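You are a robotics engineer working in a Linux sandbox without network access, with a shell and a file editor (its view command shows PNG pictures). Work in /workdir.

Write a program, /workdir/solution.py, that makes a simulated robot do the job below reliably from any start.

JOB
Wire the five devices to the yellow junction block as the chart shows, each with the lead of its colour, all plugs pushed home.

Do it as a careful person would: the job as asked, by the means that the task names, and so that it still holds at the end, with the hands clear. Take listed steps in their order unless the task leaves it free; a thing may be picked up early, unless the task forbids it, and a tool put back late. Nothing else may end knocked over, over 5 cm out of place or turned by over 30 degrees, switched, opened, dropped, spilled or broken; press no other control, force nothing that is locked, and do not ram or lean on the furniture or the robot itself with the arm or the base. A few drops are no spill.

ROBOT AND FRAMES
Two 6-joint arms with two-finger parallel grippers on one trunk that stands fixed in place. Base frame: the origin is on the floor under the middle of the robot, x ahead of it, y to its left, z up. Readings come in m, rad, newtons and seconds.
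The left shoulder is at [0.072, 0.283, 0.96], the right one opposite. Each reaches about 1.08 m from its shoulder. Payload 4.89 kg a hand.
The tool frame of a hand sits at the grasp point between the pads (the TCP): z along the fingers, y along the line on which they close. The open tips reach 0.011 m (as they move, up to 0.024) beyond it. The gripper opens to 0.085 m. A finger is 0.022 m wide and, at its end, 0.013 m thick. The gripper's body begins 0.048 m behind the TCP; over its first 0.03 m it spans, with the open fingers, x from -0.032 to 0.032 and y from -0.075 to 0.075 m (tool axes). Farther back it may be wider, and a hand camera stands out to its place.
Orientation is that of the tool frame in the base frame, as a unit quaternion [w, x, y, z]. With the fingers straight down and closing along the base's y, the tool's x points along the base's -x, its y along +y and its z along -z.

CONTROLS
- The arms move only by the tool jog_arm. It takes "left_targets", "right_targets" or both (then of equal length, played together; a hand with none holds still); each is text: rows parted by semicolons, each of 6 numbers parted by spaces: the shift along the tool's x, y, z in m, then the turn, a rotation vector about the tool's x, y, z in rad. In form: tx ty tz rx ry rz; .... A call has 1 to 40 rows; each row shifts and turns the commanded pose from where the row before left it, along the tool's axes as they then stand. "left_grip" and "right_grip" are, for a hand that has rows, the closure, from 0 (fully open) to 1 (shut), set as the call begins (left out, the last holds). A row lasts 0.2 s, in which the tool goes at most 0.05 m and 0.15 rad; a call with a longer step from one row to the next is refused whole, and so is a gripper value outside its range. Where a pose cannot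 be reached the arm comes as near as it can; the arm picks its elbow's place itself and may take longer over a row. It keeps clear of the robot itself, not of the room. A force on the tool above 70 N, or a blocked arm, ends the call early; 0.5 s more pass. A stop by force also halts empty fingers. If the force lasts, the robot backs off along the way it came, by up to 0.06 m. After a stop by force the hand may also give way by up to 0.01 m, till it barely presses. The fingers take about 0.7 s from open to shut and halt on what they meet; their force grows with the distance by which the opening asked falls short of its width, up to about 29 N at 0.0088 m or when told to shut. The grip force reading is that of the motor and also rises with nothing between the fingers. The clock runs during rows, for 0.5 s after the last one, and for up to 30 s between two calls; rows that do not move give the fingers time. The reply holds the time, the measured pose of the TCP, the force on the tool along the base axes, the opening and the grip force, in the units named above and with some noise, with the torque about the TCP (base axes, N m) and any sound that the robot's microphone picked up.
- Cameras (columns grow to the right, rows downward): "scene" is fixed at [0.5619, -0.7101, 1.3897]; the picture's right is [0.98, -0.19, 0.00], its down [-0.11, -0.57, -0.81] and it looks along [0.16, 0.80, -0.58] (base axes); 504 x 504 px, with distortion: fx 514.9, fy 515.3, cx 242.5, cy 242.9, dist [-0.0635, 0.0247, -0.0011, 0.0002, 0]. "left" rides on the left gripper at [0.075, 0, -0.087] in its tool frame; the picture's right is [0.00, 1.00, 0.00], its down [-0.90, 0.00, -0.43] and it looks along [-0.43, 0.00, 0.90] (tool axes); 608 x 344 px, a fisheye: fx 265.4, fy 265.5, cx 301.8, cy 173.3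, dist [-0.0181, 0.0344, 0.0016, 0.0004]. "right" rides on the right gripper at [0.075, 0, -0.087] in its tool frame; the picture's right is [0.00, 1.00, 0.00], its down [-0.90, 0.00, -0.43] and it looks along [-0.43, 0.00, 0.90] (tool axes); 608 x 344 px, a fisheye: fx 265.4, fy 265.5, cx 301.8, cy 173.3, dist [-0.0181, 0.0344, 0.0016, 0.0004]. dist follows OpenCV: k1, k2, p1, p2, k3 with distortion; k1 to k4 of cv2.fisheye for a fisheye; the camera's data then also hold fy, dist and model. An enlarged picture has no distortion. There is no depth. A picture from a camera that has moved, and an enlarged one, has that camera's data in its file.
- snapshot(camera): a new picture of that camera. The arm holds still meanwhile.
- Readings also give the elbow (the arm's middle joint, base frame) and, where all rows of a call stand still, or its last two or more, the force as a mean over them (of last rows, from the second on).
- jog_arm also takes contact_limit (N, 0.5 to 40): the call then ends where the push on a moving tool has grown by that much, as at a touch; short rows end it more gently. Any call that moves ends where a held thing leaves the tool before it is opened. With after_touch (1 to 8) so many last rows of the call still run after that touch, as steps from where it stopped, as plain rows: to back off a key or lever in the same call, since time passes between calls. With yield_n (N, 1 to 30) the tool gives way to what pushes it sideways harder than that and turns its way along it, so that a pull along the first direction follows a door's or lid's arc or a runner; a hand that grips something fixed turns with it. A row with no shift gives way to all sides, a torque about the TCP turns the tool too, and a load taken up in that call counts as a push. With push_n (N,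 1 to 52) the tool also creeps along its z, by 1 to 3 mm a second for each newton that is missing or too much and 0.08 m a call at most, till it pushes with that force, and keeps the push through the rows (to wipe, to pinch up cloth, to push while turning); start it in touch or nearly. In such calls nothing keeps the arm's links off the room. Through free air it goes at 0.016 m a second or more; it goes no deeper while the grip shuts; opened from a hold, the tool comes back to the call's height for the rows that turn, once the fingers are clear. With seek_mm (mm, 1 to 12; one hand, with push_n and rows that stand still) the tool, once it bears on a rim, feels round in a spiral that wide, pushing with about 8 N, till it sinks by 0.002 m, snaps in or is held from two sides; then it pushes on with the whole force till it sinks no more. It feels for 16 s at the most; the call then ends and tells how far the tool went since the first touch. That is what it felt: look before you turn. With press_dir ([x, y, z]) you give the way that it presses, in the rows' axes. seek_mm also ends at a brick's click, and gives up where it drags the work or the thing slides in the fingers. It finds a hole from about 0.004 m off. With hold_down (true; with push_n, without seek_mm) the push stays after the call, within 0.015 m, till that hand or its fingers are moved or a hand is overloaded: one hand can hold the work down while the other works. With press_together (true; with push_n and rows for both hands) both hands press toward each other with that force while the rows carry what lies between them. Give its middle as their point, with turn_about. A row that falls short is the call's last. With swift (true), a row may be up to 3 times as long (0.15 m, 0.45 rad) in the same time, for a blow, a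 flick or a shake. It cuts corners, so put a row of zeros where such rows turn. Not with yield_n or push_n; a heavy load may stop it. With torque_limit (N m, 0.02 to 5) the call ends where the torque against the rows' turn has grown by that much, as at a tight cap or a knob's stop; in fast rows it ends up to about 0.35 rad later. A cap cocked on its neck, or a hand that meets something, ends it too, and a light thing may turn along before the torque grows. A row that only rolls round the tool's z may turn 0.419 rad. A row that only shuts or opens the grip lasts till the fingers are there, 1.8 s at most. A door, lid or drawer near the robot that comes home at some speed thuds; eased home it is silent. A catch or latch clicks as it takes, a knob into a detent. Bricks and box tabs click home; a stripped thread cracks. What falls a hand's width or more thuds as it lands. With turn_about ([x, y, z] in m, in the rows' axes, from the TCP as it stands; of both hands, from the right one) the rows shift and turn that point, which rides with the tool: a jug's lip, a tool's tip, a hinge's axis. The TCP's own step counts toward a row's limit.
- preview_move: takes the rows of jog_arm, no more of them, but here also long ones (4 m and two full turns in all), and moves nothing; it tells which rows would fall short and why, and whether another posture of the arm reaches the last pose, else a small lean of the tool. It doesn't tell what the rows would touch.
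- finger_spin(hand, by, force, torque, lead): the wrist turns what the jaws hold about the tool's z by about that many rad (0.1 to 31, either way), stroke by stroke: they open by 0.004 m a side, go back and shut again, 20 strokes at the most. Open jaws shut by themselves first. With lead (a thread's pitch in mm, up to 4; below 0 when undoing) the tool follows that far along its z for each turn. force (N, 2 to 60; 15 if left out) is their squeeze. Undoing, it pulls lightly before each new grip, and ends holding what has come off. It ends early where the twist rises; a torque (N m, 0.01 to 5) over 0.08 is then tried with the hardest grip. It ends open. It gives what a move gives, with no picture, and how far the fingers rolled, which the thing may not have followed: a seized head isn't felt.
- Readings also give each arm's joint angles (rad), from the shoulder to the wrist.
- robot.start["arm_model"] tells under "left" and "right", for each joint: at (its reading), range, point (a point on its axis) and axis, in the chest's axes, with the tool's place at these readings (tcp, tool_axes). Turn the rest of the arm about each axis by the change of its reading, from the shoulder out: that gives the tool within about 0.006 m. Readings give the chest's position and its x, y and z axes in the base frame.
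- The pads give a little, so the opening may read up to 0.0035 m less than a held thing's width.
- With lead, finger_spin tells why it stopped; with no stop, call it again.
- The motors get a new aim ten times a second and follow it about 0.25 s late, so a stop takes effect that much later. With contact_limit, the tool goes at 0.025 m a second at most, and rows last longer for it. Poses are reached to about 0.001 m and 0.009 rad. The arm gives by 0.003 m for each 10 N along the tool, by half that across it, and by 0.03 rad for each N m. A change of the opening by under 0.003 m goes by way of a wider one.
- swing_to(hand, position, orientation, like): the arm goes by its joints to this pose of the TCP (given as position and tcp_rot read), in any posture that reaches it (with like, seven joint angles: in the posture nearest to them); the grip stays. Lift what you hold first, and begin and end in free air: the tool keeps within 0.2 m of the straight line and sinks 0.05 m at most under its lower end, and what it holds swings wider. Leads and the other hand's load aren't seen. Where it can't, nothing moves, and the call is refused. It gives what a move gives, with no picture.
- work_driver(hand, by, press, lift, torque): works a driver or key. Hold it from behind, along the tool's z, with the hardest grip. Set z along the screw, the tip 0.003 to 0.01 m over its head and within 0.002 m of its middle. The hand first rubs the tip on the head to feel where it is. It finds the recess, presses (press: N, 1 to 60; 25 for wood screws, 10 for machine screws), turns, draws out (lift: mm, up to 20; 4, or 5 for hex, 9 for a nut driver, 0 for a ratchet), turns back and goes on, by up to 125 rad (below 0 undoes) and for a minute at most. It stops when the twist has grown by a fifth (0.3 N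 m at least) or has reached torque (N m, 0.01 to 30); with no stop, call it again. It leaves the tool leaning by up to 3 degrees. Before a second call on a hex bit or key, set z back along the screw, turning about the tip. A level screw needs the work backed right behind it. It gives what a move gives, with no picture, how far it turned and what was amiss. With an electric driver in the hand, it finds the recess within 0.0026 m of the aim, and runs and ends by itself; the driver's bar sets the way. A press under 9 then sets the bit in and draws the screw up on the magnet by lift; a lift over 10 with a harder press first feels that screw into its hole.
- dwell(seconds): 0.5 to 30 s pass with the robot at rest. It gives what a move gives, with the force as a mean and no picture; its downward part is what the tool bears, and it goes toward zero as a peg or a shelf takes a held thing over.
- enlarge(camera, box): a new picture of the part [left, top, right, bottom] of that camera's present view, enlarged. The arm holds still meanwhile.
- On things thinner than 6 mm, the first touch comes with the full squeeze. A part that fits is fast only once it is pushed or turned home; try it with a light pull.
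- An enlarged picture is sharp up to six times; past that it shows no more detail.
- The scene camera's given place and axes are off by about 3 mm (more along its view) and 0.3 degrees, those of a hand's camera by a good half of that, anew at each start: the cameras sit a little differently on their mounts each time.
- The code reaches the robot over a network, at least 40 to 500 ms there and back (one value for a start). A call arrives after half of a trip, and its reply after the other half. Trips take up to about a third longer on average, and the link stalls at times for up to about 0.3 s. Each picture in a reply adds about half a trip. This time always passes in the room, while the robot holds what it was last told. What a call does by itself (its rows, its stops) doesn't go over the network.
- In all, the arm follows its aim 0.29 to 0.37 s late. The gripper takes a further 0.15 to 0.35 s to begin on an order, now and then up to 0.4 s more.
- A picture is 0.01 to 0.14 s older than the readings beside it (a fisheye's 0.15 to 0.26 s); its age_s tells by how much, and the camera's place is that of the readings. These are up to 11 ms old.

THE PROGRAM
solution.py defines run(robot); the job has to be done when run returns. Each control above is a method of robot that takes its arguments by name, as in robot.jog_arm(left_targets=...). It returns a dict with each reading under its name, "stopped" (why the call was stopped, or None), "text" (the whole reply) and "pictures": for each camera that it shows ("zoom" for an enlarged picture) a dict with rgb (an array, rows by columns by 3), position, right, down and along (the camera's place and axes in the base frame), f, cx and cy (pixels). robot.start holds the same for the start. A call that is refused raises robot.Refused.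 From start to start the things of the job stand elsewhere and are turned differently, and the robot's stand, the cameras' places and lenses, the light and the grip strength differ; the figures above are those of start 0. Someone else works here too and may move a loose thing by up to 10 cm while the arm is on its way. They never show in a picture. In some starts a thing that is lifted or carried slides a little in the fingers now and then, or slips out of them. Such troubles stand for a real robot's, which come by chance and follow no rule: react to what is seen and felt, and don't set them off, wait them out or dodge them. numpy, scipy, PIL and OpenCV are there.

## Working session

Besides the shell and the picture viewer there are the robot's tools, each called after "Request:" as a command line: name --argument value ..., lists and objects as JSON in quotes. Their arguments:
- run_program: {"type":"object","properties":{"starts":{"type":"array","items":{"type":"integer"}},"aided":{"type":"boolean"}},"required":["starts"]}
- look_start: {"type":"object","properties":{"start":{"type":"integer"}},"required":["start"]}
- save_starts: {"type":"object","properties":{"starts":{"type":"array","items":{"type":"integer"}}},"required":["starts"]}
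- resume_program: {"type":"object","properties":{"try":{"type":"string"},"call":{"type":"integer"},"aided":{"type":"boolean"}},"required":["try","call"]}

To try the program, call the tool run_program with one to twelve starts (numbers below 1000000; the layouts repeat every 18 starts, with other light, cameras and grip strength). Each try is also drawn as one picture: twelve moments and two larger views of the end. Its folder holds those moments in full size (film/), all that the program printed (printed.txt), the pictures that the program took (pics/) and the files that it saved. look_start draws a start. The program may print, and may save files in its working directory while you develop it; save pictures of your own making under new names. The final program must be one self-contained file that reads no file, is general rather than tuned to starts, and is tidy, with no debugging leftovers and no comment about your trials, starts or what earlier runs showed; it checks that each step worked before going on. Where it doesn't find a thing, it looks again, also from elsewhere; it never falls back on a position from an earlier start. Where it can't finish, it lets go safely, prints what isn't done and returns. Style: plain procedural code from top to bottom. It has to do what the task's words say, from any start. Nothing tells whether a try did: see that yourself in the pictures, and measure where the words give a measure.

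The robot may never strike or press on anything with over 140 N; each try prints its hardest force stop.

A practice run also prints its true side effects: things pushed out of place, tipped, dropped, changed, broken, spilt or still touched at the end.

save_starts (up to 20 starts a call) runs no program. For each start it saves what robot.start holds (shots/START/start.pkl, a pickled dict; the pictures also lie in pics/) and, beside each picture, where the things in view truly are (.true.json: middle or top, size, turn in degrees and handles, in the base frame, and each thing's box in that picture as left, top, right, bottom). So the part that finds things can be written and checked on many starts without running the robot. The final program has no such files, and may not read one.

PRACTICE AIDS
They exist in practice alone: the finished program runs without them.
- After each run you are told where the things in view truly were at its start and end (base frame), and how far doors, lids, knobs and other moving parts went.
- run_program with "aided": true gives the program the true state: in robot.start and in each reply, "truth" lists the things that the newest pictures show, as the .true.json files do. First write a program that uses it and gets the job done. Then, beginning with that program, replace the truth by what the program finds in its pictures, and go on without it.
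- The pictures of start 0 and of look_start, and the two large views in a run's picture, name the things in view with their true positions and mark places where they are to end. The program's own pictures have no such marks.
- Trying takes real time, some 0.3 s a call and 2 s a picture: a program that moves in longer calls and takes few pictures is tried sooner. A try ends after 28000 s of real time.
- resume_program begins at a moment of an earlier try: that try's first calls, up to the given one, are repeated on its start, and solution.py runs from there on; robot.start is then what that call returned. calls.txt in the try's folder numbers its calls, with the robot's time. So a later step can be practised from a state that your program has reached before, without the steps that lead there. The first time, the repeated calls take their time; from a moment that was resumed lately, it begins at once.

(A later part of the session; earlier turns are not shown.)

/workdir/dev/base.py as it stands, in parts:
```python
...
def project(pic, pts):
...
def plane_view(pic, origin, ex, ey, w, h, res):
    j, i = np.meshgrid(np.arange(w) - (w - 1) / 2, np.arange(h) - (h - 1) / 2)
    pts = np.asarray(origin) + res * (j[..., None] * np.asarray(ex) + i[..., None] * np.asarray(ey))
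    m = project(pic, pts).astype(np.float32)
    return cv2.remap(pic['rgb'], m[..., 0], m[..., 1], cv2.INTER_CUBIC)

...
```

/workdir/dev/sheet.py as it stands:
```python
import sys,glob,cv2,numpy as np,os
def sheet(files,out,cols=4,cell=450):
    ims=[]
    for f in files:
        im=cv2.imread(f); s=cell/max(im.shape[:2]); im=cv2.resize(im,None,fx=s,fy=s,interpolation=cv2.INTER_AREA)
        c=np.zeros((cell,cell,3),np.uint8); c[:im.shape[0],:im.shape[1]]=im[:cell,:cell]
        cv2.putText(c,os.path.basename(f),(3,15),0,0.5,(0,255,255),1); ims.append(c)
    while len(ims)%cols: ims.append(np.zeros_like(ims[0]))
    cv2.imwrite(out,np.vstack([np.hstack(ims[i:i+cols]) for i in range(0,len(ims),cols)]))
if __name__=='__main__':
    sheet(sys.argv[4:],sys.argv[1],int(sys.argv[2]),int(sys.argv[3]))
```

View /workdir/pics/b.png

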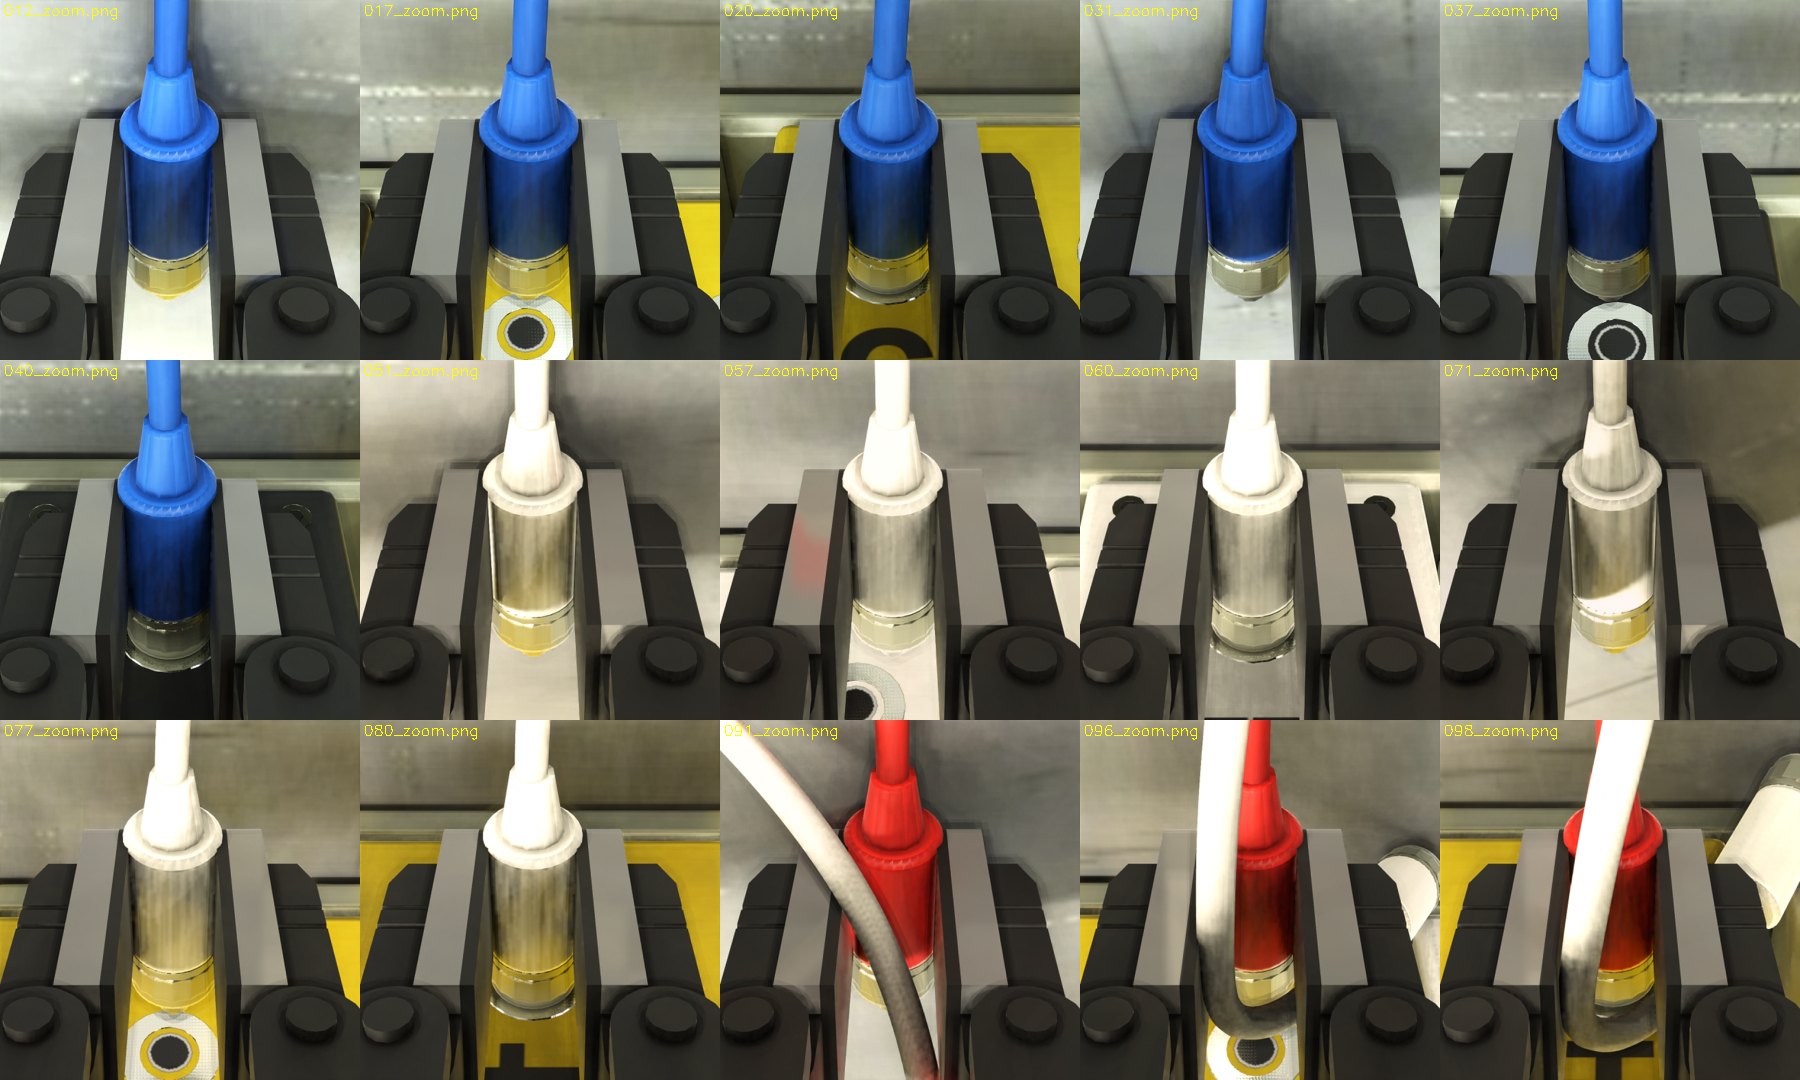

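```bash
cd /workdir; grep -n "contact_limit" dev/probe*.py | cut -c1-260; for d in 003_start0 004_start0 005_start0 006_start0; do echo == $d; grep -i -m6 "touch\|contact" runs/$d/printed.txt | cut -c1-330; done; head -c 1500 runs/008_start8/calls.txt; python3 - <<'E'
import pickle
l=pickle.load(open('runs/008_start8/log.pkl','rb'))
for x in l[:12]:
    print(list(x.keys())[:30]); break
print(l[0]['text'])
E
```

```text
== 003_start0
== 004_start0
== 005_start0
== 006_start0
seek t=74.7 pos [0.8168 0.1797 0.8061] err [15.1 -1.6  6.2] rerr [ 7. 52. -5.] F [-7.44, 0.32, 1.73] M [0.0, -0.04, -0.02] w 0.0126 29.0 stopped in row 3 (left hand): it sank and bears again, or is held from two sides; the commanded pose is now the measured one ['the left tool went since the first touch: [0.0099, -0.0008, 0.0034
1 2.6 s jog_arm
2 3.0 s snapshot
3 3.4 s snapshot
4 6.3 s jog_arm
5 6.6 s snapshot
6 8.9 s jog_arm
7 9.3 s snapshot
8 11.6 s jog_arm
9 13.7 s jog_arm
10 14.0 s enlarge
11 16.4 s jog_arm
12 18.4 s jog_arm
13 20.1 s jog_arm
14 20.5 s enlarge
15 26.1 s jog_arm
16 26.4 s enlarge
17 28.7 s jog_arm
18 30.4 s jog_arm
19 30.7 s snapshot
20 33.0 s jog_arm
21 33.3 s snapshot
22 35.8 s jog_arm
23 36.1 s snapshot
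24 38.4 s jog_arm
25 40.8 s jog_arm
26 41.1 s enlarge
27 43.4 s jog_arm
28 45.1 s jog_arm
29 46.9 s jog_arm
30 47.3 s enlarge
31 52.7 s jog_arm
32 53.0 s enlarge
33 55.3 s jog_arm
34 57.0 s jog_arm
35 57.3 s snapshot
36 61.2 s jog_arm
37 61.6 s snapshot
38 64.0 s jog_arm
39 64.3 s snapshot
40 66.6 s jog_arm
41 68.9 s jog_arm
42 69.2 s enlarge
43 71.5 s jog_arm
44 73.7 s jog_arm
45 75.4 s jog_arm
46 75.7 s enlarge
47 87.1 s jog_arm
48 87.6 s enlarge
49 89.8 s jog_arm
50 91.6 s jog_arm
51 91.9 s snapshot
52 94.2 s jog_arm
53 94.5 s snapshot
54 97.0 s jog_arm
55 97.4 s snapshot
56 99.7 s jog_arm
57 102.0 s jog_arm
58 102.4 s enlarge
59 104.9 s jog_arm
60 107.2 s jog_arm
61 108.9 s jog_arm
62 109.2 s enlarge
63 115.8 s jog_arm
64 116.2 s enlarge
65 118.5 s jog_arm
66 120.2 s jog_arm
67 120.5 s snapshot
68 123.2 s jog_arm
69 123.5 s snapshot
70 125.8 s jog_arm
71 126.1 s snapshot
72 128.4 s jog_arm
73 130.5 s jog_arm
74 130.8 s enlarge
75 133.1 s jog_arm
76 135.2 s jog_arm
77 137.1 s jog_arm
78 137.4 s enlarge
79 143.1 s jog_arm
80 143.5 s enlarge
81 145.8 s jog_arm
82 147.5 s jog_ar['stopped', 'text', 'time', 'left_position', 'left_tcp_rot', 'left_force', 'left_mean force', 'left_moment', 'left_width', 'left_finger_force', 'left_joint angles', 'left_elbow', 'right_position', 'right_tcp_rot', 'right_force', 'right_mean force', 'right_moment', 'right_width', 'right_finger_force', 'right_joint angles', 'right_elbow', "left joints allow a turn about the tool's z of", "right joints allow a turn about the tool's z of", 'chest position', 'chest axes', 'truth', 'pictures']
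time: 2.6
left_position: [0.622, 0.2002, 1.0199]
left_tcp_rot: [0.296, 0.0, 0.955, -0.002]
left_force: [0.3, -0.3, 1.0]
left_mean force: [-0.1, -0.18, 0.34]
left_moment: [0.02, 0.02, 0.01]
left_width: 0.0854
left_finger_force: 0.1
left_joint angles: [0.194, 0.119, 0.0, 2.046, 2.758, 1.679, 0.162]
left_elbow: [0.1101, 0.4028, 1.3816]
right_position: [0.6183, -0.2004, 1.021]
right_tcp_rot: [0.295, -0.001, 0.956, 0.0]
right_force: [-0.3, -0.3, 0.4]
right_mean force: [0.46, -0.51, 0.64]
right_moment: [0.02, -0.04, 0.01]
right_width: 0.0854
right_finger_force: 0.0
right_joint angles: [0.194, 0.113, 0.0, 2.046, 2.749, 1.679, 0.161]
right_elbow: [0.1079, -0.4051, 1.3821]
left joints allow a turn about the tool's z of: [3.142, -2.793]
right joints allow a turn about the tool's z of: [2.793, -3.142]
chest position: [-0.0009, -0.0005, 0.96]
chest axes: [[1.0, 0.0, 0.0], [0.0, 1.0, 0.0], [0.0, 0.0, 1.0]]
```

```bash
cd /workdir; cat > dev/data.py <<'E'
import glob, pickle, numpy as np
def top_views():
    out=[]
    for d in sorted(glob.glob('runs/007_*')):
        log=pickle.load(open(d+'/log.pkl','rb'))
        items=[(p,l.get('truth',[])) for l in log for p in l['pictures'].values()]
        c=np.array(open(d+'/printed.txt').readline().split('[')[1].split(']')[0].split(),float)
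        mid = np.array([0.84 + 0.05 * round((c[0] - 0.873) / 0.05), -0.035 + 0.05 * round((c[1] + 0.035) / 0.05), 0.785])
        allt={}
        for l in log:
            for t in l.get('truth',[]):
                if 'plug' in t['name']: allt[(t['name'],round(t['centre'][0],2),round(t['centre'][1],2))]=t
        for k in (6,7,12,13): out.append((d[-2:]+'_%d'%k,items[k][0],list(allt.values()),mid))
    return out
E
cat > dev/t_col.py <<'E'
exec(open('dev/base.py').read()); exec(open('dev/data.py').read())
from scipy import ndimage
for name,pic,tr,mid in top_views():
    row=[]
    for col in ['red','yellow','green','blue','white']:
        v=[]
        for t in tr:
            if t['name']!=col+' plug': continue
            yaw=np.radians(t['yaw']+90); h=np.array([np.cos(yaw),np.sin(yaw),0]); c=np.array(t['centre'])-0.0045*h
            if abs(c[1]-pic['position'][1])>0.2: continue
            u=project(pic,c)
            if not(10<u[1]<200): continue
            im=plane_view(pic,c,h,[-h[1],h[0],0],61,61,0.001).astype(float)
            v.append((np.median(im[27:34,22:39].reshape(-1,3),0),np.median(im[im.sum(2)>0],0)))
        if v:
            a,b=min(v,key=lambda x:x[0].sum()/x[1].sum())
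            row.append('%s %3d %3d %3d /%3d %3d %3d'%(col[0],*a,*b))
    if name.endswith(('_7','_6')): print(name,' | '.join(row))
E
python3 dev/t_col.py
```

```text
18_6 r 255 101  93 /196 196 195 | g 123 243 151 /171 182 176 | w 255 255 254 /178 183 180
18_7 r 251  71  65 /147 145 145 | y 255 254  77 /224 230 222 | b  87 155 255 /196 204 211 | w 255 255 255 /167 171 168
19_6 r 252  97  87 /223 214 208 | g 131 252 156 /216 217 208 | b 139 188 254 /224 224 228 | w 255 255 255 /189 187 178
19_7 r 255 114 105 /181 171 166 | y 255 255 171 /218 217 209 | g 117 237 141 /172 175 164 | b 109 165 255 /210 209 214 | w 255 255 255 /165 162 154
20_6 r 255 136 122 /239 235 224 | g 112 255 143 /212 221 211
20_7 r 255 100  86 /196 186 175 | y 255 255 202 /242 244 225 | g 104 222 124 /142 155 142 | b  93 168 254 /232 237 234 | w 255 255 255 /214 218 208
21_6 r 211  50  42 /136 129 124 | g  61 175  85 /138 144 136 | w 248 239 231 /168 168 162
21_7 r 162  37  30 / 75  61  56 | g  33 115  49 / 80  88  79 | b  40  88 172 /145 147 147 | w 224 216 208 /127 128 123
22_6 r 185  57  47 /132 120 106 | g  33 107  42 / 83  82  69
22_7 r 191  50  39 /115 103  91 | b  47  83 150 /118 113 106 | w 209 199 178 /111 104  92
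23_6 r 190  51  49 /113 116 122 | g  29 106  51 / 73  85  83 | w 225 227 226 /125 133 137
23_7 r 160  36  33 / 82  78  81 | y 237 225  56 /133 143 139 | b  68 122 220 /149 160 174 | w 235 237 236 /127 137 143
24_6 r 212  51  44 /160 166 165 | g  47 168  79 /180 196 191 | w 234 239 231 /170 182 179
24_7 r 215  59  51 /112 115 113 | g 108 228 141 /136 152 147 | b  33  80 172 /166 182 189 | w 254 255 254 /151 163 161
25_6 r 209  59  45 /171 164 146 | g  42 127  53 / 81  88  72 | w 228 231 213 /153 155 136
25_7 r 189  58  46 /102  99  88 | b  57 104 179 /164 167 156 | w 218 223 211 /120 121 105
27_6 r 232  56  43 /179 169 152 | g  36 120  48 /101 107  91 | w 255 255 245 /165 163 146
27_7 r 254  95  79 /154 143 129 | b  65 120 212 /178 180 170 | w 255 255 253 /151 150 134
31_6 r 232  65  56 /186 179 171 | g  61 175  84 /121 129 116 | w 255 255 248 /160 161 152
31_7 r 241  72  63 /147 140 134 | b  37  81 167 /165 168 167 | w 255 255 248 /142 143 136
32_6 r 242  65  54 /190 185 170 | g  45 113  53 / 76  84  70 | w 247 248 232 /186 186 169
32_7 r 253  95  80 /140 134 123 | b  36  80 160 /197 200 194 | w 255 255 250 /187 187 172
33_6 r 216  53  43 /119 108 103 | g  95 196 111 /160 162 147 | w 249 249 243 /142 144 133
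33_7 r 170  38  30 / 74  59  53 | y 245 243 126 /192 191 176 | g  88 185 103 /112 115 101 | b  79 135 224 /168 170 165 | w 246 245 232 /124 124 115
```

```bash
cd /workdir; python3 dev/sheet.py pics/b.png 3 608 runs/007_start20/pics/011_left.png runs/007_start20/pics/014_left.png runs/007_start20/pics/025_right.png runs/007_start18/pics/014_left.png runs/007_start22/pics/011_left.png runs/007_start32/pics/014_left.png; python3 - <<'E'
import cv2,numpy as np
im=cv2.imread('/workdir/pics/b.png'); cv2.imwrite('/workdir/pics/b.png',np.vstack([im[:344],im[608:952]]))
E
```

```text
[ WARN:0@0.043] global loadsave.cpp:275 findDecoder imread_('runs/007_start20/pics/014_left.png'): can't open/read file: check file path/integrity
Traceback (most recent call last):
  File "/workdir/dev/sheet.py", line 11, in <module>
    sheet(sys.argv[4:],sys.argv[1],int(sys.argv[2]),int(sys.argv[3]))
    ~~~~~^^^^^^^^^^^^^^^^^^^^^^^^^^^^^^^^^^^^^^^^^^^^^^^^^^^^^^^^^^^^
  File "/workdir/dev/sheet.py", line 5, in sheet
    im=cv2.imread(f); s=cell/max(im.shape[:2]); im=cv2.resize(im,None,fx=s,fy=s,interpolation=cv2.INTER_AREA)
                                 ^^^^^^^^
AttributeError: 'NoneType' object has no attribute 'shape'
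```

View /workdir/pics/b.png

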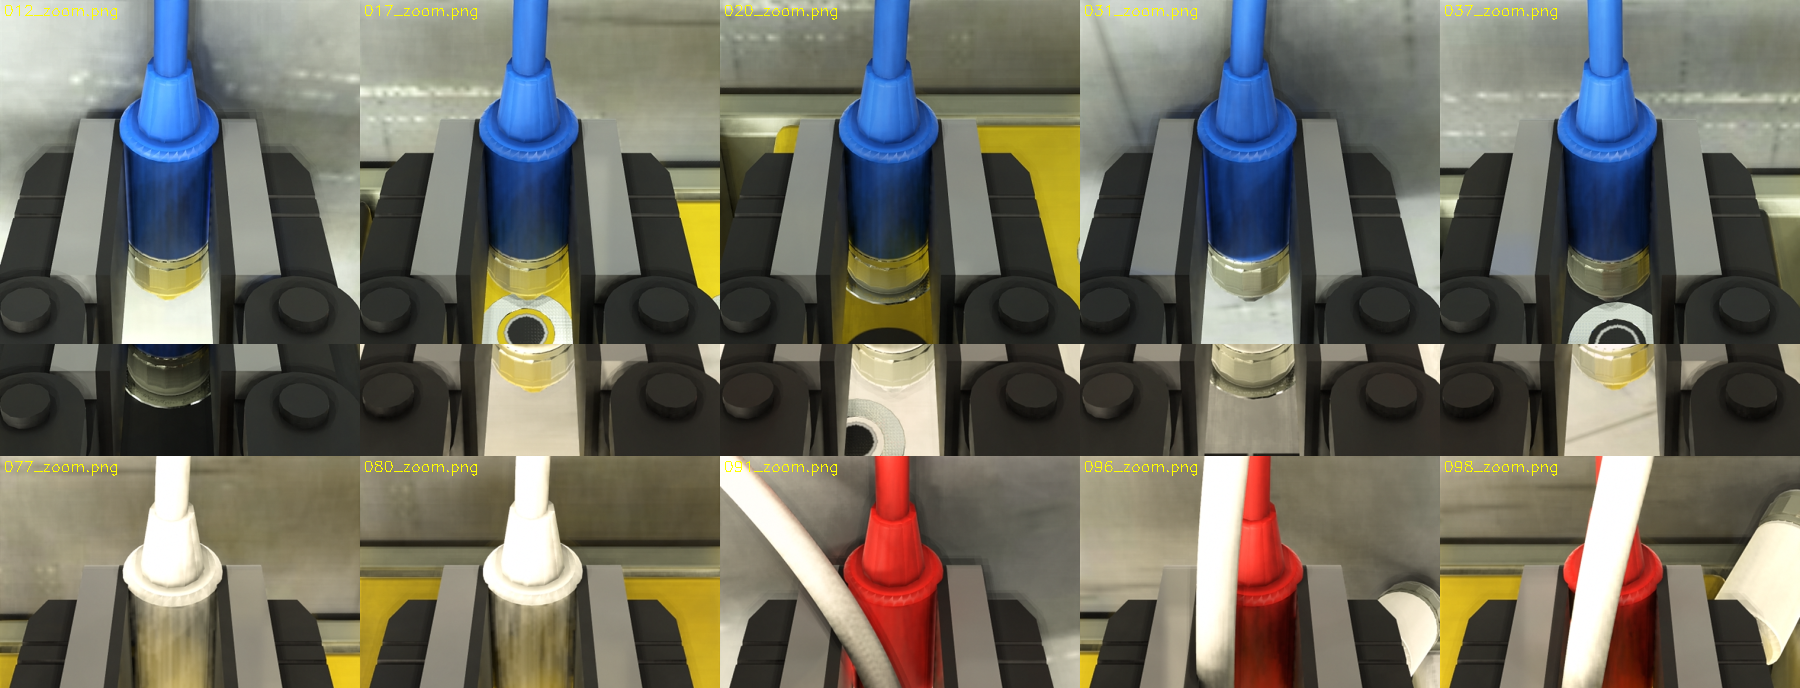

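```bash
cd /workdir; cat > dev/t_v.py <<'E'
exec(open('dev/base.py').read()); exec(open('dev/data.py').read())
V={n:p for n,p,t,m in top_views()}
ims=[V[n]['rgb'][:230,:,::-1] for n in ['20_6','20_7','20_13','18_7','19_7','22_6']]
cv2.imwrite('pics/b.png',np.vstack([np.hstack(ims[:2]),np.hstack(ims[2:4]),np.hstack(ims[4:])]))
E
python3 dev/t_v.py
```

```text
(no output)
```

View /workdir/pics/b.png

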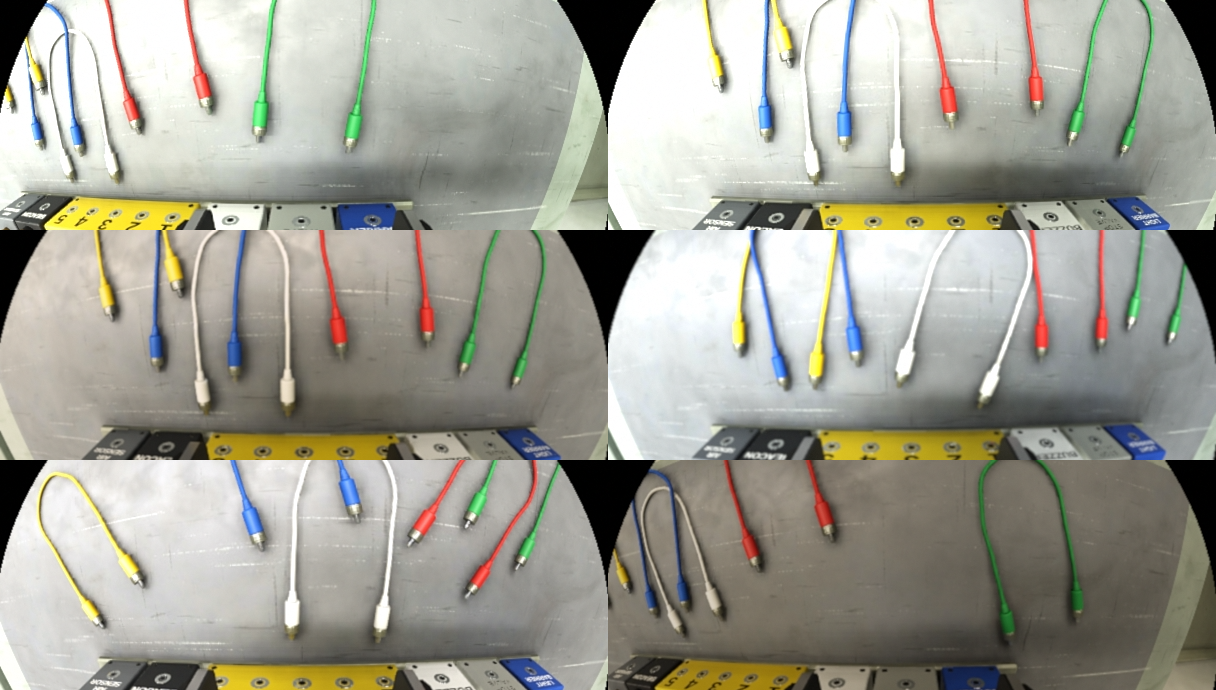

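```bash
cd /workdir; cat > dev/plugs.py <<'E'
HUES = {'red': (0, 24), 'yellow': (55, 22), 'green': (132, 38), 'blue': (218, 28)}   # degrees: middle, half width


def disc(radius):
    return cv2.getStructuringElement(cv2.MORPH_ELLIPSE, (2 * int(round(radius)) + 1,) * 2)


def colour_maps(img, res):
    """For each lead colour, how surely each pixel of a view of the grey mat has it (0 to 1)."""
    rgb = cv2.GaussianBlur(img.astype(np.float32), (0, 0), 0.0004 / res)
    seen = img.max(2) > 8
    mat = np.median(rgb[seen], axis=0) if seen.any() else np.ones(3)
    cast = np.clip(mat / mat.mean(), 0.85, 1.15)
    cast = 1 + (cast - 1) * np.clip((255 - rgb.min(2, keepdims=True)) / 40, 0, 1)
    hue, saturation, value = cv2.split(cv2.cvtColor((rgb / cast).astype(np.float32), cv2.COLOR_RGB2HSV))
    saturation *= value / (value + 15)
    needed = 0.32 - 0.16 * np.clip((value - 225) / 25, 0, 1)
    vivid = np.clip(0.5 + (saturation - needed) / needed, 0, 1)
    maps = {name: vivid * (np.abs((hue - middle + 180) % 360 - 180) < half) for name, (middle, half) in HUES.items()}

    # White is what stands out brightly from the mat and its own shadow, and is wider than a scratch.
    plain = seen & (cv2.dilate(vivid, disc(0.001 / res)) < 0.3)
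    light = rgb.mean(2)
    ground = cv2.morphologyEx(np.where(plain, light, 255).astype(np.float32), cv2.MORPH_OPEN, disc(0.011 / res))
    coarse = cv2.resize(np.where(plain, light, mat.mean()).astype(np.uint8), None, fx=res / 0.003, fy=res / 0.003, interpolation=cv2.INTER_NEAREST)
    around = cv2.resize(cv2.medianBlur(coarse, 17), light.shape[::-1]).astype(np.float32)
    white = np.minimum((light - ground) / (0.3 * ground + 5), (light - around + 4) / np.clip(255 - around, 6, 0.55 * around + 6))
    white = (np.clip(2 * white - 0.5, 0, 1) * (vivid < 0.3)).astype(np.float32)
    maps['white'] = cv2.morphologyEx(white, cv2.MORPH_OPEN, np.ones((max(2, int(0.0026 / res)),) * 2, np.uint8))
    return maps


def top_view(pic, centre, size, res):
    """The colour maps of a level patch round centre; rows run along the base's y, columns along its x."""
    w, h = int(size[0] / res), int(size[1] / res)
    img = plane_view(pic, centre, [1, 0, 0], [0, 1, 0], w, h, res)
    corner = np.asarray(centre) - res * np.array([w - 1, h - 1, 0]) / 2
    return SimpleNamespace(maps=colour_maps(img, res), corner=corner, res=res, eye=np.asarray(pic['position']), img=img)


def sample(view, layer, xy):
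    cells = ((xy - view.corner[:2]) / view.res).astype(np.float32)
    flat = cells.reshape(-1, cells.shape[-2], 2)
    return cv2.remap(layer, flat[..., 0], flat[..., 1], cv2.INTER_LINEAR).reshape(xy.shape[:-1])


def patch(along, across, weight):
    """Points of a rectangle in a plug's own axes (mm) and their mirror images, sharing one weight."""
    t, l = np.meshgrid(np.arange(along[0], along[1] + 0.1, 2.0), np.arange(across[0], across[1] + 0.1, 1.5))
    points = np.c_[np.tile(t.ravel(), 2), np.r_[l.ravel(), -l.ravel()]] / 1000
    return np.c_[points, np.full(len(points), weight / len(points))]


PLUG_PATTERN = np.vstack([patch((-15.5, 6.5), (1.5, 6), 1.0), patch((-31, -17), (0.8, 0.8), 0.4),
                          patch((-15.5, 6.5), (8, 11), -0.8), patch((8, 16), (1.5, 6), -0.5),
                          patch((-25, -17), (5.5, 8.5), -0.4)])


def placed(poses, points):
    """The points of a plug's own axes for each pose (x, y, yaw)."""
    cos, sin = np.cos(poses[:, 2:]), np.sin(poses[:, 2:])
    return np.stack([poses[:, :1] + cos * points[:, 0] - sin * points[:, 1], poses[:, 1:2] + sin * points[:, 0] + cos * points[:, 1]], -1)


def grid(*axes):
    return np.stack(np.meshgrid(*axes, indexing='ij'), -1).reshape(-1, len(axes))


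def match_plug(view, layer, xy):
    """The pose near xy at which a plug's outline fits the layer best, and how well (1 at best)."""
    best = np.array([xy[0], xy[1], 0.0])
    for shift, turn in ((np.arange(-3, 4) * 0.002, np.arange(24) * np.pi / 12), (np.arange(-3, 4) * 0.0008, np.arange(-4, 5) * 0.05),
                        (np.arange(-3, 4) * 0.0003, np.arange(-4, 5) * 0.015)):
        poses = best + grid(shift, shift, turn)
        scores = sample(view, layer, placed(poses, PLUG_PATTERN)) @ PLUG_PATTERN[:, 2] / 1.4
        best = poses[np.argmax(scores)]
    return best, scores.max()


def find_plugs(view, colour, least=0.5):
    """The plugs of one colour in a top view, the best fit first."""
    layer = cv2.GaussianBlur(view.maps[colour].astype(np.float32), (0, 0), 0.0006 / view.res)
    bulk = cv2.GaussianBlur(layer, (0, 0), 0.005 / view.res)
    wide = cv2.GaussianBlur(layer, (0, 0), 0.012 / view.res)
    peaks = (bulk == ndimage.maximum_filter(bulk, int(0.012 / view.res))) & (bulk > 0.45) & (bulk - wide > 0.15)
    fits = [match_plug(view, layer, view.corner[:2] + view.res * np.array([j, i])) for i, j in zip(*np.nonzero(peaks))]
    plugs = []
    for (x, y, yaw), score in sorted(fits, key=lambda fit: -fit[1]):
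        centre = np.array([x, y, view.corner[2]])
        if score > least and all(np.linalg.norm(centre - plug.centre) > 0.012 for plug in plugs):
            plugs.append(SimpleNamespace(colour=colour, centre=centre, yaw=(yaw + np.pi) % (2 * np.pi) - np.pi, score=score))
    return plugs
E
cat > dev/t_plug.py <<'E'
exec(open('dev/base.py').read()); exec(open('dev/data.py').read())
from scipy import ndimage
from types import SimpleNamespace
exec(open('dev/plugs.py').read())
COL={'red':(255,0,0),'yellow':(255,255,0),'green':(0,255,0),'blue':(0,80,255),'white':(255,255,255)}
import sys
def paint(view):
    im=sum(view.maps[c][...,None]*np.array(v) for c,v in COL.items()).clip(0,255).astype(np.uint8)
    return im
res={c:[] for c in COL}; ims={}
t0=time.time()
for name,pic,tr,mid in top_views():
    v=top_view(pic,[mid[0]-0.115,pic['position'][1],0.7465],(0.21,0.5),0.001)
    ims[name]=np.vstack([v.img.transpose(1,0,2)[::-1,::-1],paint(v).transpose(1,0,2)[::-1,::-1]])
    for c in COL:
        f=find_plugs(v,c,0.25)
        T=[t for t in tr if t['name']==c+' plug']
        for t in T:
            u=project(pic,np.array(t['centre'])-[0.03,0,0])
            vis=abs(t['centre'][1]-pic['position'][1])<0.22 and u[1]>3
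            m=[p for p in f if np.linalg.norm(p.centre[:2]-t['centre'][:2])<0.01]
            if vis and not m: print('miss',name,c,t['centre'])
            if vis and m:
                p=m[0]; dy=(np.degrees(p.yaw)-t['yaw']-90+180)%360-180
                res[c].append([*(p.centre[:2]-t['centre'][:2])*1000,dy,p.score])
                if abs(dy)>8 or p.score<0.55: print('poor',name,c,np.round(res[c][-1],2))
        for p in f:
            if all(np.linalg.norm(p.centre[:2]-t['centre'][:2])>=0.01 for t in T): print('false',name,c,p.centre-mid,round(p.score,2))
print(time.time()-t0)
for c in COL:
    a=np.array(res[c]); print(c,len(a),a.mean(0),a.std(0),a[:,3].min())
n=sys.argv[1:]
cv2.imwrite('pics/b.png',np.hstack([ims[k] for k in n])[:,:,::-1])
E
python3 dev/t_plug.py 20_7 19_7 22_7
```

```text
false 18_7 red [-0.1582  0.1271 -0.0385] 0.48
false 18_7 yellow [-0.1958 -0.1669 -0.0385] 0.55
false 18_7 yellow [-0.1654 -0.1799 -0.0385] 0.49
false 18_7 blue [-0.2127 -0.1549 -0.0385] 0.58
false 18_7 blue [-0.1848 -0.1589 -0.0385] 0.5
false 18_7 blue [-0.1238 -0.1493 -0.0385] 0.48
false 18_7 white [-0.1588 -0.0623 -0.0385] 0.41
false 18_12 yellow [-0.2127 -0.0721 -0.0385] 0.59
false 18_12 yellow [-0.1978 -0.0694 -0.0385] 0.54
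false 18_12 yellow [-0.1454 -0.0773 -0.0385] 0.47
false 18_12 blue [-0.1596 -0.0576 -0.0385] 0.46
false 18_12 white [-0.1832  0.0223 -0.0385] 0.51
poor 18_13 red [ 1.3   0.1  -3.99  0.54]
false 18_13 red [-0.2124  0.208  -0.0385] 0.61
false 18_13 red [-0.1724  0.1201 -0.0385] 0.47
false 18_13 yellow [-0.1958 -0.162  -0.0385] 0.56
false 18_13 yellow [-0.1643 -0.1801 -0.0385] 0.49
false 18_13 blue [-0.1872 -0.1581 -0.0385] 0.5
false 19_6 white [-0.2022  0.1789 -0.0385] 0.35
false 19_7 red [-0.1881  0.2482 -0.0385] 0.55
false 19_7 yellow [-0.2119 -0.2463 -0.0385] 0.56
false 19_12 blue [-0.1692  0.0307 -0.0385] 0.54
false 19_12 blue [-0.2068  0.0291 -0.0385] 0.51
false 19_13 red [-0.2022  0.2519 -0.0385] 0.55
false 19_13 red [-0.1627  0.2183 -0.0385] 0.48
false 19_13 yellow [-0.2083 -0.2453 -0.0385] 0.51
false 19_13 yellow [-0.175  -0.2137 -0.0385] 0.47
false 19_13 green [-0.1322  0.2451 -0.0385] 0.42
false 20_7 yellow [-0.2127 -0.2155 -0.0385] 0.58
false 20_7 blue [-0.1394 -0.1457 -0.0385] 0.45
false 20_7 white [-0.1577 -0.1333 -0.0385] 0.36
false 20_12 red [-0.1052  0.0193 -0.0385] 0.64
false 20_12 red [-0.213   0.0089 -0.0385] 0.59
false 20_12 red [-0.1402  0.0252 -0.0385] 0.55
false 20_12 blue [-0.1332 -0.0644 -0.0385] 0.46
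false 20_13 yellow [-0.213  -0.2214 -0.0385] 0.61
false 20_13 white [-0.2043 -0.1187 -0.0385] 0.41
false 21_6 blue [-0.1354 -0.028  -0.0385] 0.52
false 21_7 red [-0.217   0.1958 -0.0385] 0.57
false 21_7 red [-0.1848  0.2267 -0.0385] 0.56
false 21_7 red [-0.1598  0.2313 -0.0385] 0.54
false 21_7 red [-0.1995  0.2185 -0.0385] 0.53
false 21_7 red [-0.1716  0.1401 -0.0385] 0.51
false 21_7 red [-0.2198  0.166  -0.0385] 0.51
false 21_7 red [-0.1248  0.2201 -0.0385] 0.49
false 21_7 red [-0.1106  0.2196 -0.0385] 0.49
false 21_7 red [-0.1288  0.1254 -0.0385] 0.48
false 21_7 yellow [-0.2127 -0.2196 -0.0385] 0.59
false 21_7 yellow [-0.1306 -0.2289 -0.0385] 0.48
false 21_7 green [-0.1743  0.2453 -0.0385] 0.56
false 21_12 blue [-0.213  -0.0099 -0.0385] 0.6
false 21_12 blue [-0.1345 -0.0382 -0.0385] 0.49
false 21_12 blue [-0.1176 -0.0354 -0.0385] 0.49
false 21_12 blue [-0.152  -0.0315 -0.0385] 0.49
false 21_12 blue [-0.1718 -0.0131 -0.0385] 0.49
false 21_13 red [-0.1848  0.2209 -0.0385] 0.55
false 21_13 red [-0.1731  0.2248 -0.0385] 0.54
false 21_13 red [-0.218   0.1804 -0.0385] 0.54
false 21_13 red [-0.2078  0.2021 -0.0385] 0.53
false 21_13 red [-0.1808  0.1281 -0.0385] 0.49
false 21_13 red [-0.1238  0.2153 -0.0385] 0.49
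false 21_13 red [-0.0981  0.2226 -0.0385] 0.48
false 21_13 red [-0.1528  0.1329 -0.0385] 0.47
false 21_13 red [-0.1089  0.1261 -0.0385] 0.45
false 21_13 yellow [-0.2127 -0.2234 -0.0385] 0.6
false 21_13 yellow [-0.1538 -0.2208 -0.0385] 0.5
false 21_13 green [-0.158   0.2474 -0.0385] 0.56
false 21_13 green [-0.1868  0.235  -0.0385] 0.47
false 21_13 white [-0.2064 -0.0893 -0.0385] 0.48
false 21_13 white [-0.2014  0.009  -0.0385] 0.4
false 22_6 red [-0.2119  0.0311 -0.0385] 0.57
false 22_7 red [-0.2109  0.1262 -0.0385] 0.59
false 22_7 yellow [-0.2132 -0.2201 -0.0385] 0.62
false 22_7 yellow [-0.1782 -0.2196 -0.0385] 0.49
false 22_12 red [-0.1905  0.0284 -0.0385] 0.56
false 22_12 blue [-0.2118 -0.0616 -0.0385] 0.57
false 22_13 yellow [-0.2132 -0.221  -0.0385] 0.63
false 22_13 yellow [-0.171  -0.2188 -0.0385] 0.49
false 23_6 white [-0.2013  0.1142 -0.0385] 0.35
false 23_7 red [-0.218   0.1683 -0.0385] 0.54
false 23_7 red [-0.1909  0.1966 -0.0385] 0.52
false 23_7 red [-0.1602  0.1974 -0.0385] 0.49
false 23_7 yellow [-0.2093 -0.2435 -0.0385] 0.56
false 23_7 yellow [-0.22   -0.2218 -0.0385] 0.53
false 23_7 yellow [-0.2167 -0.1982 -0.0385] 0.52
false 23_7 yellow [-0.1671 -0.1702 -0.0385] 0.52
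false 23_7 yellow [-0.1352 -0.1727 -0.0385] 0.47
false 23_7 blue [-0.1695 -0.1668 -0.0385] 0.45
false 23_12 yellow [-0.1018 -0.1953 -0.0385] 0.48
false 23_13 red [-0.2169  0.1697 -0.0385] 0.56
false 23_13 red [-0.1917  0.1927 -0.0385] 0.53
poor 23_13 yellow [ 2.3  -3.3  -3.13  0.54]
false 23_13 yellow [-0.2161 -0.1968 -0.0385] 0.55
false 23_13 yellow [-0.2137 -0.2499 -0.0385] 0.38
false 23_13 blue [-0.1732 -0.1724 -0.0385] 0.47
poor 24_7 red [ 1.5  -3.2  -5.14  0.53]
false 24_7 red [-0.213   0.1975 -0.0385] 0.6
false 24_7 red [-0.1407  0.2074 -0.0385] 0.48
false 24_7 yellow [-0.2118 -0.2518 -0.0385] 0.62
false 24_7 yellow [-0.1498 -0.2356 -0.0385] 0.51
false 24_7 green [-0.1512  0.2392 -0.0385] 0.3
false 24_12 yellow [-0.2124 -0.3327 -0.0385] 0.56
false 24_12 blue [-0.2143 -0.0658 -0.0385] 0.5
false 24_12 blue [-0.1157 -0.0615 -0.0385] 0.47
poor 24_13 red [ 0.9  -1.7  -4.85  0.53]
false 24_13 red [-0.2132  0.1977 -0.0385] 0.61
false 24_13 yellow [-0.2127 -0.2434 -0.0385] 0.6
false 24_13 yellow [-0.1526 -0.2377 -0.0385] 0.48
false 24_13 green [-0.1532  0.2419 -0.0385] 0.36
false 25_6 green [-0.0978  0.3852 -0.0385] 0.47
false 25_6 green [-0.2187  0.3472 -0.0385] 0.47
false 25_6 blue [-0.1436 -0.0268 -0.0385] 0.53
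false 25_7 red [-0.1972  0.2481 -0.0385] 0.55
false 25_7 red [-0.146   0.2132 -0.0385] 0.48
false 25_7 yellow [-0.1736 -0.2041 -0.0385] 0.45
false 25_12 blue [-0.2122 -0.0062 -0.0385] 0.57
false 25_13 red [-0.2117  0.2478 -0.0385] 0.6
false 25_13 red [-0.2116  0.1511 -0.0385] 0.55
false 25_13 yellow [-0.2127 -0.1978 -0.0385] 0.59
false 25_13 yellow [-0.1627 -0.1967 -0.0385] 0.47
false 27_6 red [-0.1873  0.0661 -0.0385] 0.5
false 27_7 red [-0.2132  0.1669 -0.0385] 0.58
false 27_7 red [-0.1911  0.1728 -0.0385] 0.52
false 27_7 red [-0.1017  0.1311 -0.0385] 0.48
false 27_7 yellow [-0.212  -0.194  -0.0385] 0.6
false 27_7 yellow [-0.158  -0.2034 -0.0385] 0.49
false 27_12 blue [-0.1361 -0.0588 -0.0385] 0.47
false 27_13 red [-0.2135  0.1663 -0.0385] 0.59
false 27_13 red [-0.1924  0.173  -0.0385] 0.53
false 27_13 red [-0.1132  0.136  -0.0385] 0.48
false 27_13 yellow [-0.212  -0.196  -0.0385] 0.61
false 27_13 yellow [-0.1693 -0.2016 -0.0385] 0.49
false 27_13 yellow [-0.1384 -0.2109 -0.0385] 0.49
false 27_13 blue [-0.1398 -0.1495 -0.0385] 0.45
false 31_6 red [-0.1815  0.0428 -0.0385] 0.56
false 31_6 red [-0.2135  0.0408 -0.0385] 0.45
false 31_7 red [-0.2118  0.1306 -0.0385] 0.57
poor 31_7 yellow [ 4.6  -4.7  -2.42  0.52]
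false 31_7 yellow [-0.2127 -0.1989 -0.0385] 0.59
false 31_7 yellow [-0.1777 -0.1957 -0.0385] 0.48
false 31_7 yellow [-0.1298 -0.2033 -0.0385] 0.48
false 31_12 blue [-0.1556 -0.0649 -0.0385] 0.47
false 31_12 white [-0.1463  0.0307 -0.0385] 0.52
false 31_13 red [-0.2115  0.1323 -0.0385] 0.58
poor 31_13 yellow [ 5.4  -2.9  -3.28  0.53]
false 31_13 yellow [-0.2127 -0.1968 -0.0385] 0.61
false 31_13 yellow [-0.1261 -0.2093 -0.0385] 0.48
false 31_13 yellow [-0.1728 -0.1938 -0.0385] 0.48
false 32_6 red [-0.2148  0.2713 -0.0385] 0.49
false 32_6 green [-0.1748  0.4665 -0.0385] 0.48
false 32_6 green [-0.0919  0.4437 -0.0385] 0.46
false 32_7 red [-0.2147  0.2697 -0.0385] 0.6
false 32_7 red [-0.1657  0.283  -0.0385] 0.55
false 32_7 red [-0.2119  0.2108 -0.0385] 0.54
false 32_7 red [-0.1075  0.2316 -0.0385] 0.49
false 32_7 blue [-0.2132 -0.1326 -0.0385] 0.59
false 32_7 blue [-0.1732 -0.1372 -0.0385] 0.49
false 32_12 blue [-0.2122 -0.0355 -0.0385] 0.56
false 32_13 red [-0.1159  0.2463 -0.0385] 0.6
false 32_13 red [-0.2124  0.2115 -0.0385] 0.56
false 32_13 red [-0.154   0.1644 -0.0385] 0.48
false 32_13 red [-0.0964  0.2319 -0.0385] 0.48
false 32_13 yellow [-0.2124 -0.2167 -0.0385] 0.6
false 32_13 yellow [-0.1458 -0.2233 -0.0385] 0.48
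false 32_13 yellow [-0.1693 -0.2134 -0.0385] 0.47
poor 33_7 red [0.4  0.7  3.58 0.55]
false 33_7 red [-0.1598  0.2163 -0.0385] 0.53
false 33_7 red [-0.1134  0.2071 -0.0385] 0.49
false 33_7 red [-0.0954  0.1281 -0.0385] 0.46
false 33_7 blue [-0.2132 -0.1436 -0.0385] 0.48
false 33_12 blue [-0.2143 -0.0105 -0.0385] 0.61
false 33_12 blue [-0.1926  0.0004 -0.0385] 0.54
poor 33_13 red [-1.8  -1.6  -4.72  0.55]
false 33_13 red [-0.165   0.2183 -0.0385] 0.52
false 33_13 red [-0.088   0.1305 -0.0385] 0.47
false 33_13 blue [-0.213  -0.146  -0.0385] 0.5
12.875232458114624
red 68 [ 1.3559 -0.2397  0.0369  0.7655] [1.5224 1.8444 1.8448 0.1072] 0.5281656634128934
yellow 45 [ 1.7     0.2222 -0.1559  0.7115] [1.8683 2.3978 2.5722 0.1008] 0.5208573823909775
green 33 [0.6697 0.1576 0.1775 0.8215] [1.8841 1.6787 1.0273 0.0754] 0.6385983358219176
blue 71 [ 1.2127 -0.5845 -0.5004  0.8255] [1.3443 2.0706 1.0441 0.0709] 0.6320802838292247
white 72 [ 3.0167  0.2542 -0.2362  0.8396] [1.2859 2.1105 1.5898 0.0469] 0.6638173769356459
```

View /workdir/pics/b.png

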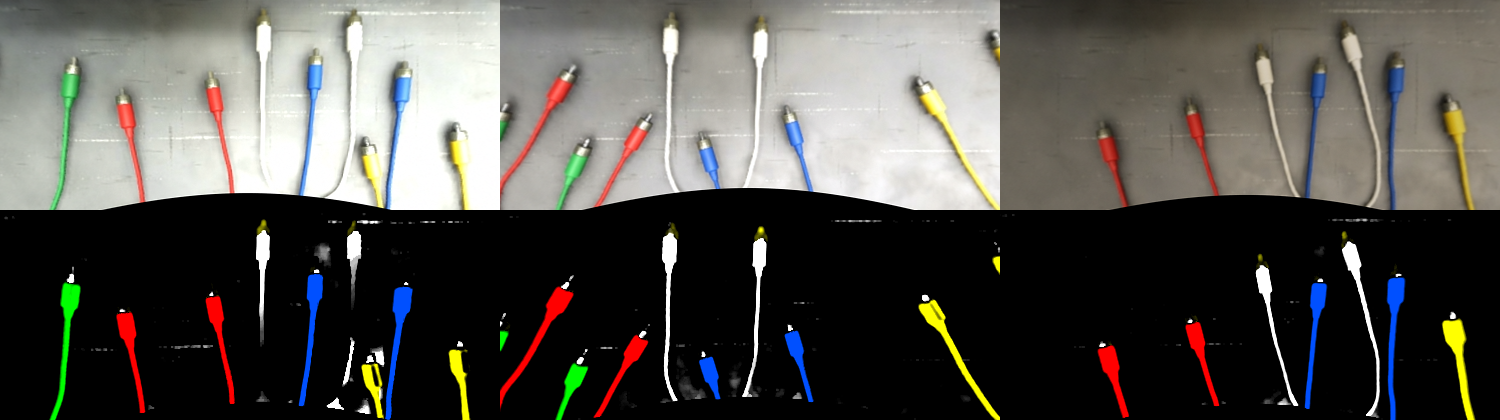

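```bash
cd /workdir; python3 - <<'E'
s=open('dev/plugs.py').read()
old=s[s.index("    saturation *= value / (value + 15)"):s.index("    # White is what")]
new='''    chroma = saturation * value
    needed = (0.3 - 0.14 * np.clip((value - 225) / 25, 0, 1)) * (value + 15)
    vivid = np.clip(chroma / needed - 0.5, 0, 1)
    maps = {}
    for name, (middle, half) in HUES.items():
        own = chroma * (np.abs((hue - middle + 180) % 360 - 180) < half)
        share = own / (cv2.dilate(own, np.ones((int(0.009 / res),) * 2, np.uint8)) + 1)
        maps[name] = cv2.morphologyEx(vivid * np.clip(2.5 * share - 0.7, 0, 1), cv2.MORPH_CLOSE, disc(0.002 / res))

'''
s=s.replace(old,new)
s=s.replace("corner=corner, res=res,","seen=(img.max(2) > 8).astype(np.float32), corner=corner, res=res,")
s=s.replace("    return best, scores.max()","    return best, scores.max() * sample(view, view.seen, placed(best[None], PLUG_PATTERN)).mean() ** 2")
open('dev/plugs.py','w').write(s)
s=open('dev/t_plug.py').read()
s=s.replace("print('false',name,c,p.centre-mid,round(p.score,2))","FA.append((round(p.score,2),name,c,np.round(p.centre-mid,2)[:2]))").replace("t0=time.time()","t0=time.time(); FA=[]")
s=s.replace("n=sys.argv","print(len(FA),*sorted(FA,key=lambda x:-x[0])[:6],sep='\\n')\nn=sys.argv")
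open('dev/t_plug.py','w').write(s)
E
python3 dev/t_plug.py 20_7 19_7 22_7 | tail -30
```

```text
10.767112970352173
red 68 [ 0.9603 -0.2176  0.1353  0.8757] [1.4322 1.8467 1.2023 0.0424] 0.7538996687166308
yellow 45 [ 0.88   -0.2844 -1.05    0.8529] [1.5539 1.983  1.6248 0.0689] 0.5965735367817395
green 33 [0.5303 0.2727 0.1918 0.8777] [1.8727 1.6508 1.1005 0.0264] 0.7831416456623558
blue 71 [ 0.962  -0.8113 -0.5154  0.889 ] [1.3112 2.1234 1.1174 0.0168] 0.8337577051017686
white 72 [ 3.0069  0.2556 -0.2402  0.84  ] [1.2851 2.108  1.5914 0.0468] 0.6638173769356459
29
(np.float64(0.47), '19_13', 'red', array([-0.14,  0.21]))
(np.float64(0.47), '24_7', 'yellow', array([-0.15, -0.24]))
(np.float64(0.46), '22_7', 'yellow', array([-0.17, -0.22]))
(np.float64(0.46), '24_13', 'red', array([-0.13,  0.2 ]))
(np.float64(0.42), '24_13', 'yellow', array([-0.14, -0.24]))
(np.float64(0.39), '18_7', 'white', array([-0.16, -0.06]))
```

View /workdir/pics/b.png

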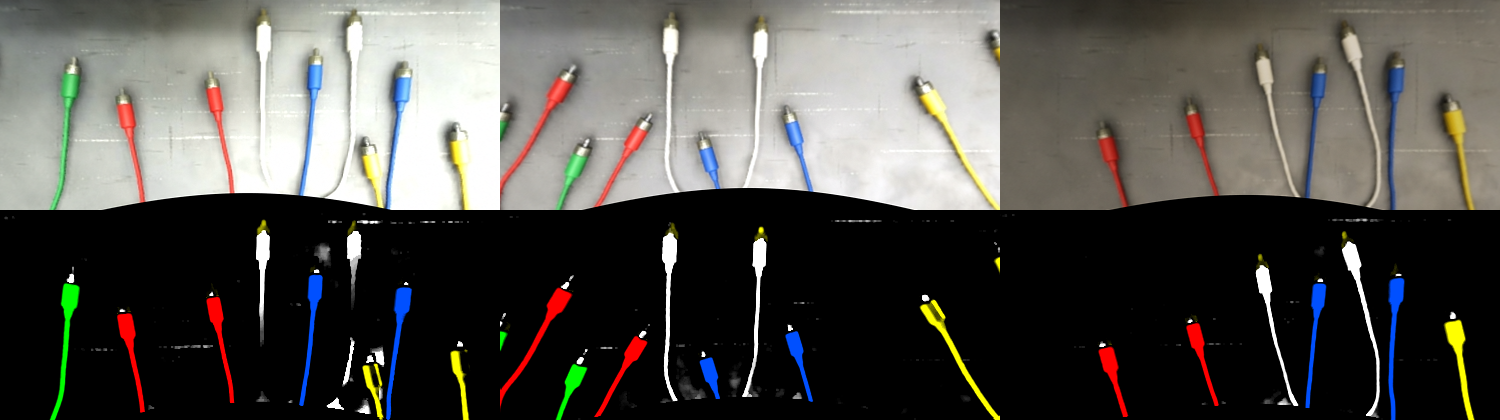

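```bash
cd /workdir; cat > dev/t_prof.py <<'E'
exec(open('dev/base.py').read()); exec(open('dev/data.py').read())
ims=[]
for d in ['runs/007_start19','runs/007_start23','runs/007_start31']:
    log=pickle.load(open(d+'/log.pkl','rb'))
    T=[t for l in log for t in l.get('truth',[]) if 'plug' in t['name']]
    for l in log:
        p=l['pictures'].get('zoom')
        if p is None or p['position'][2]>1.2: continue
        for t in T:
            c=np.array(t['centre']); u=project(p,c); yaw=np.radians(t['yaw']+90); h=np.array([np.cos(yaw),np.sin(yaw),0])
            v=c-p['position']; v/=np.linalg.norm(v)
            if u.min()>70 and u.max()<530 and abs(v@h)<0.25:
                n=np.cross(v,h); n/=np.linalg.norm(n)
                im=plane_view(p,c,h,n,800,240,0.0001)[:,:,::-1].copy()
                for k in range(-35,36,5): cv2.line(im,(400+k*10,0),(400+k*10,12+8*(k==0)),(0,0,255),1)
                for k in range(-10,11,5): cv2.line(im,(0,120+k*10),(15,120+k*10),(0,0,255),1)
                cv2.putText(im,'%.2f'%(v@h),(20,230),0,0.6,(0,0,255),1)
                ims.append((t['name']+str(t['centre'])+str(id(p)),im))
ims=list(dict(ims).values()); print(len(ims))
cv2.imwrite('pics/b.png',np.vstack(ims[:3]))
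E
python3 dev/t_prof.py
```

```text
8
```

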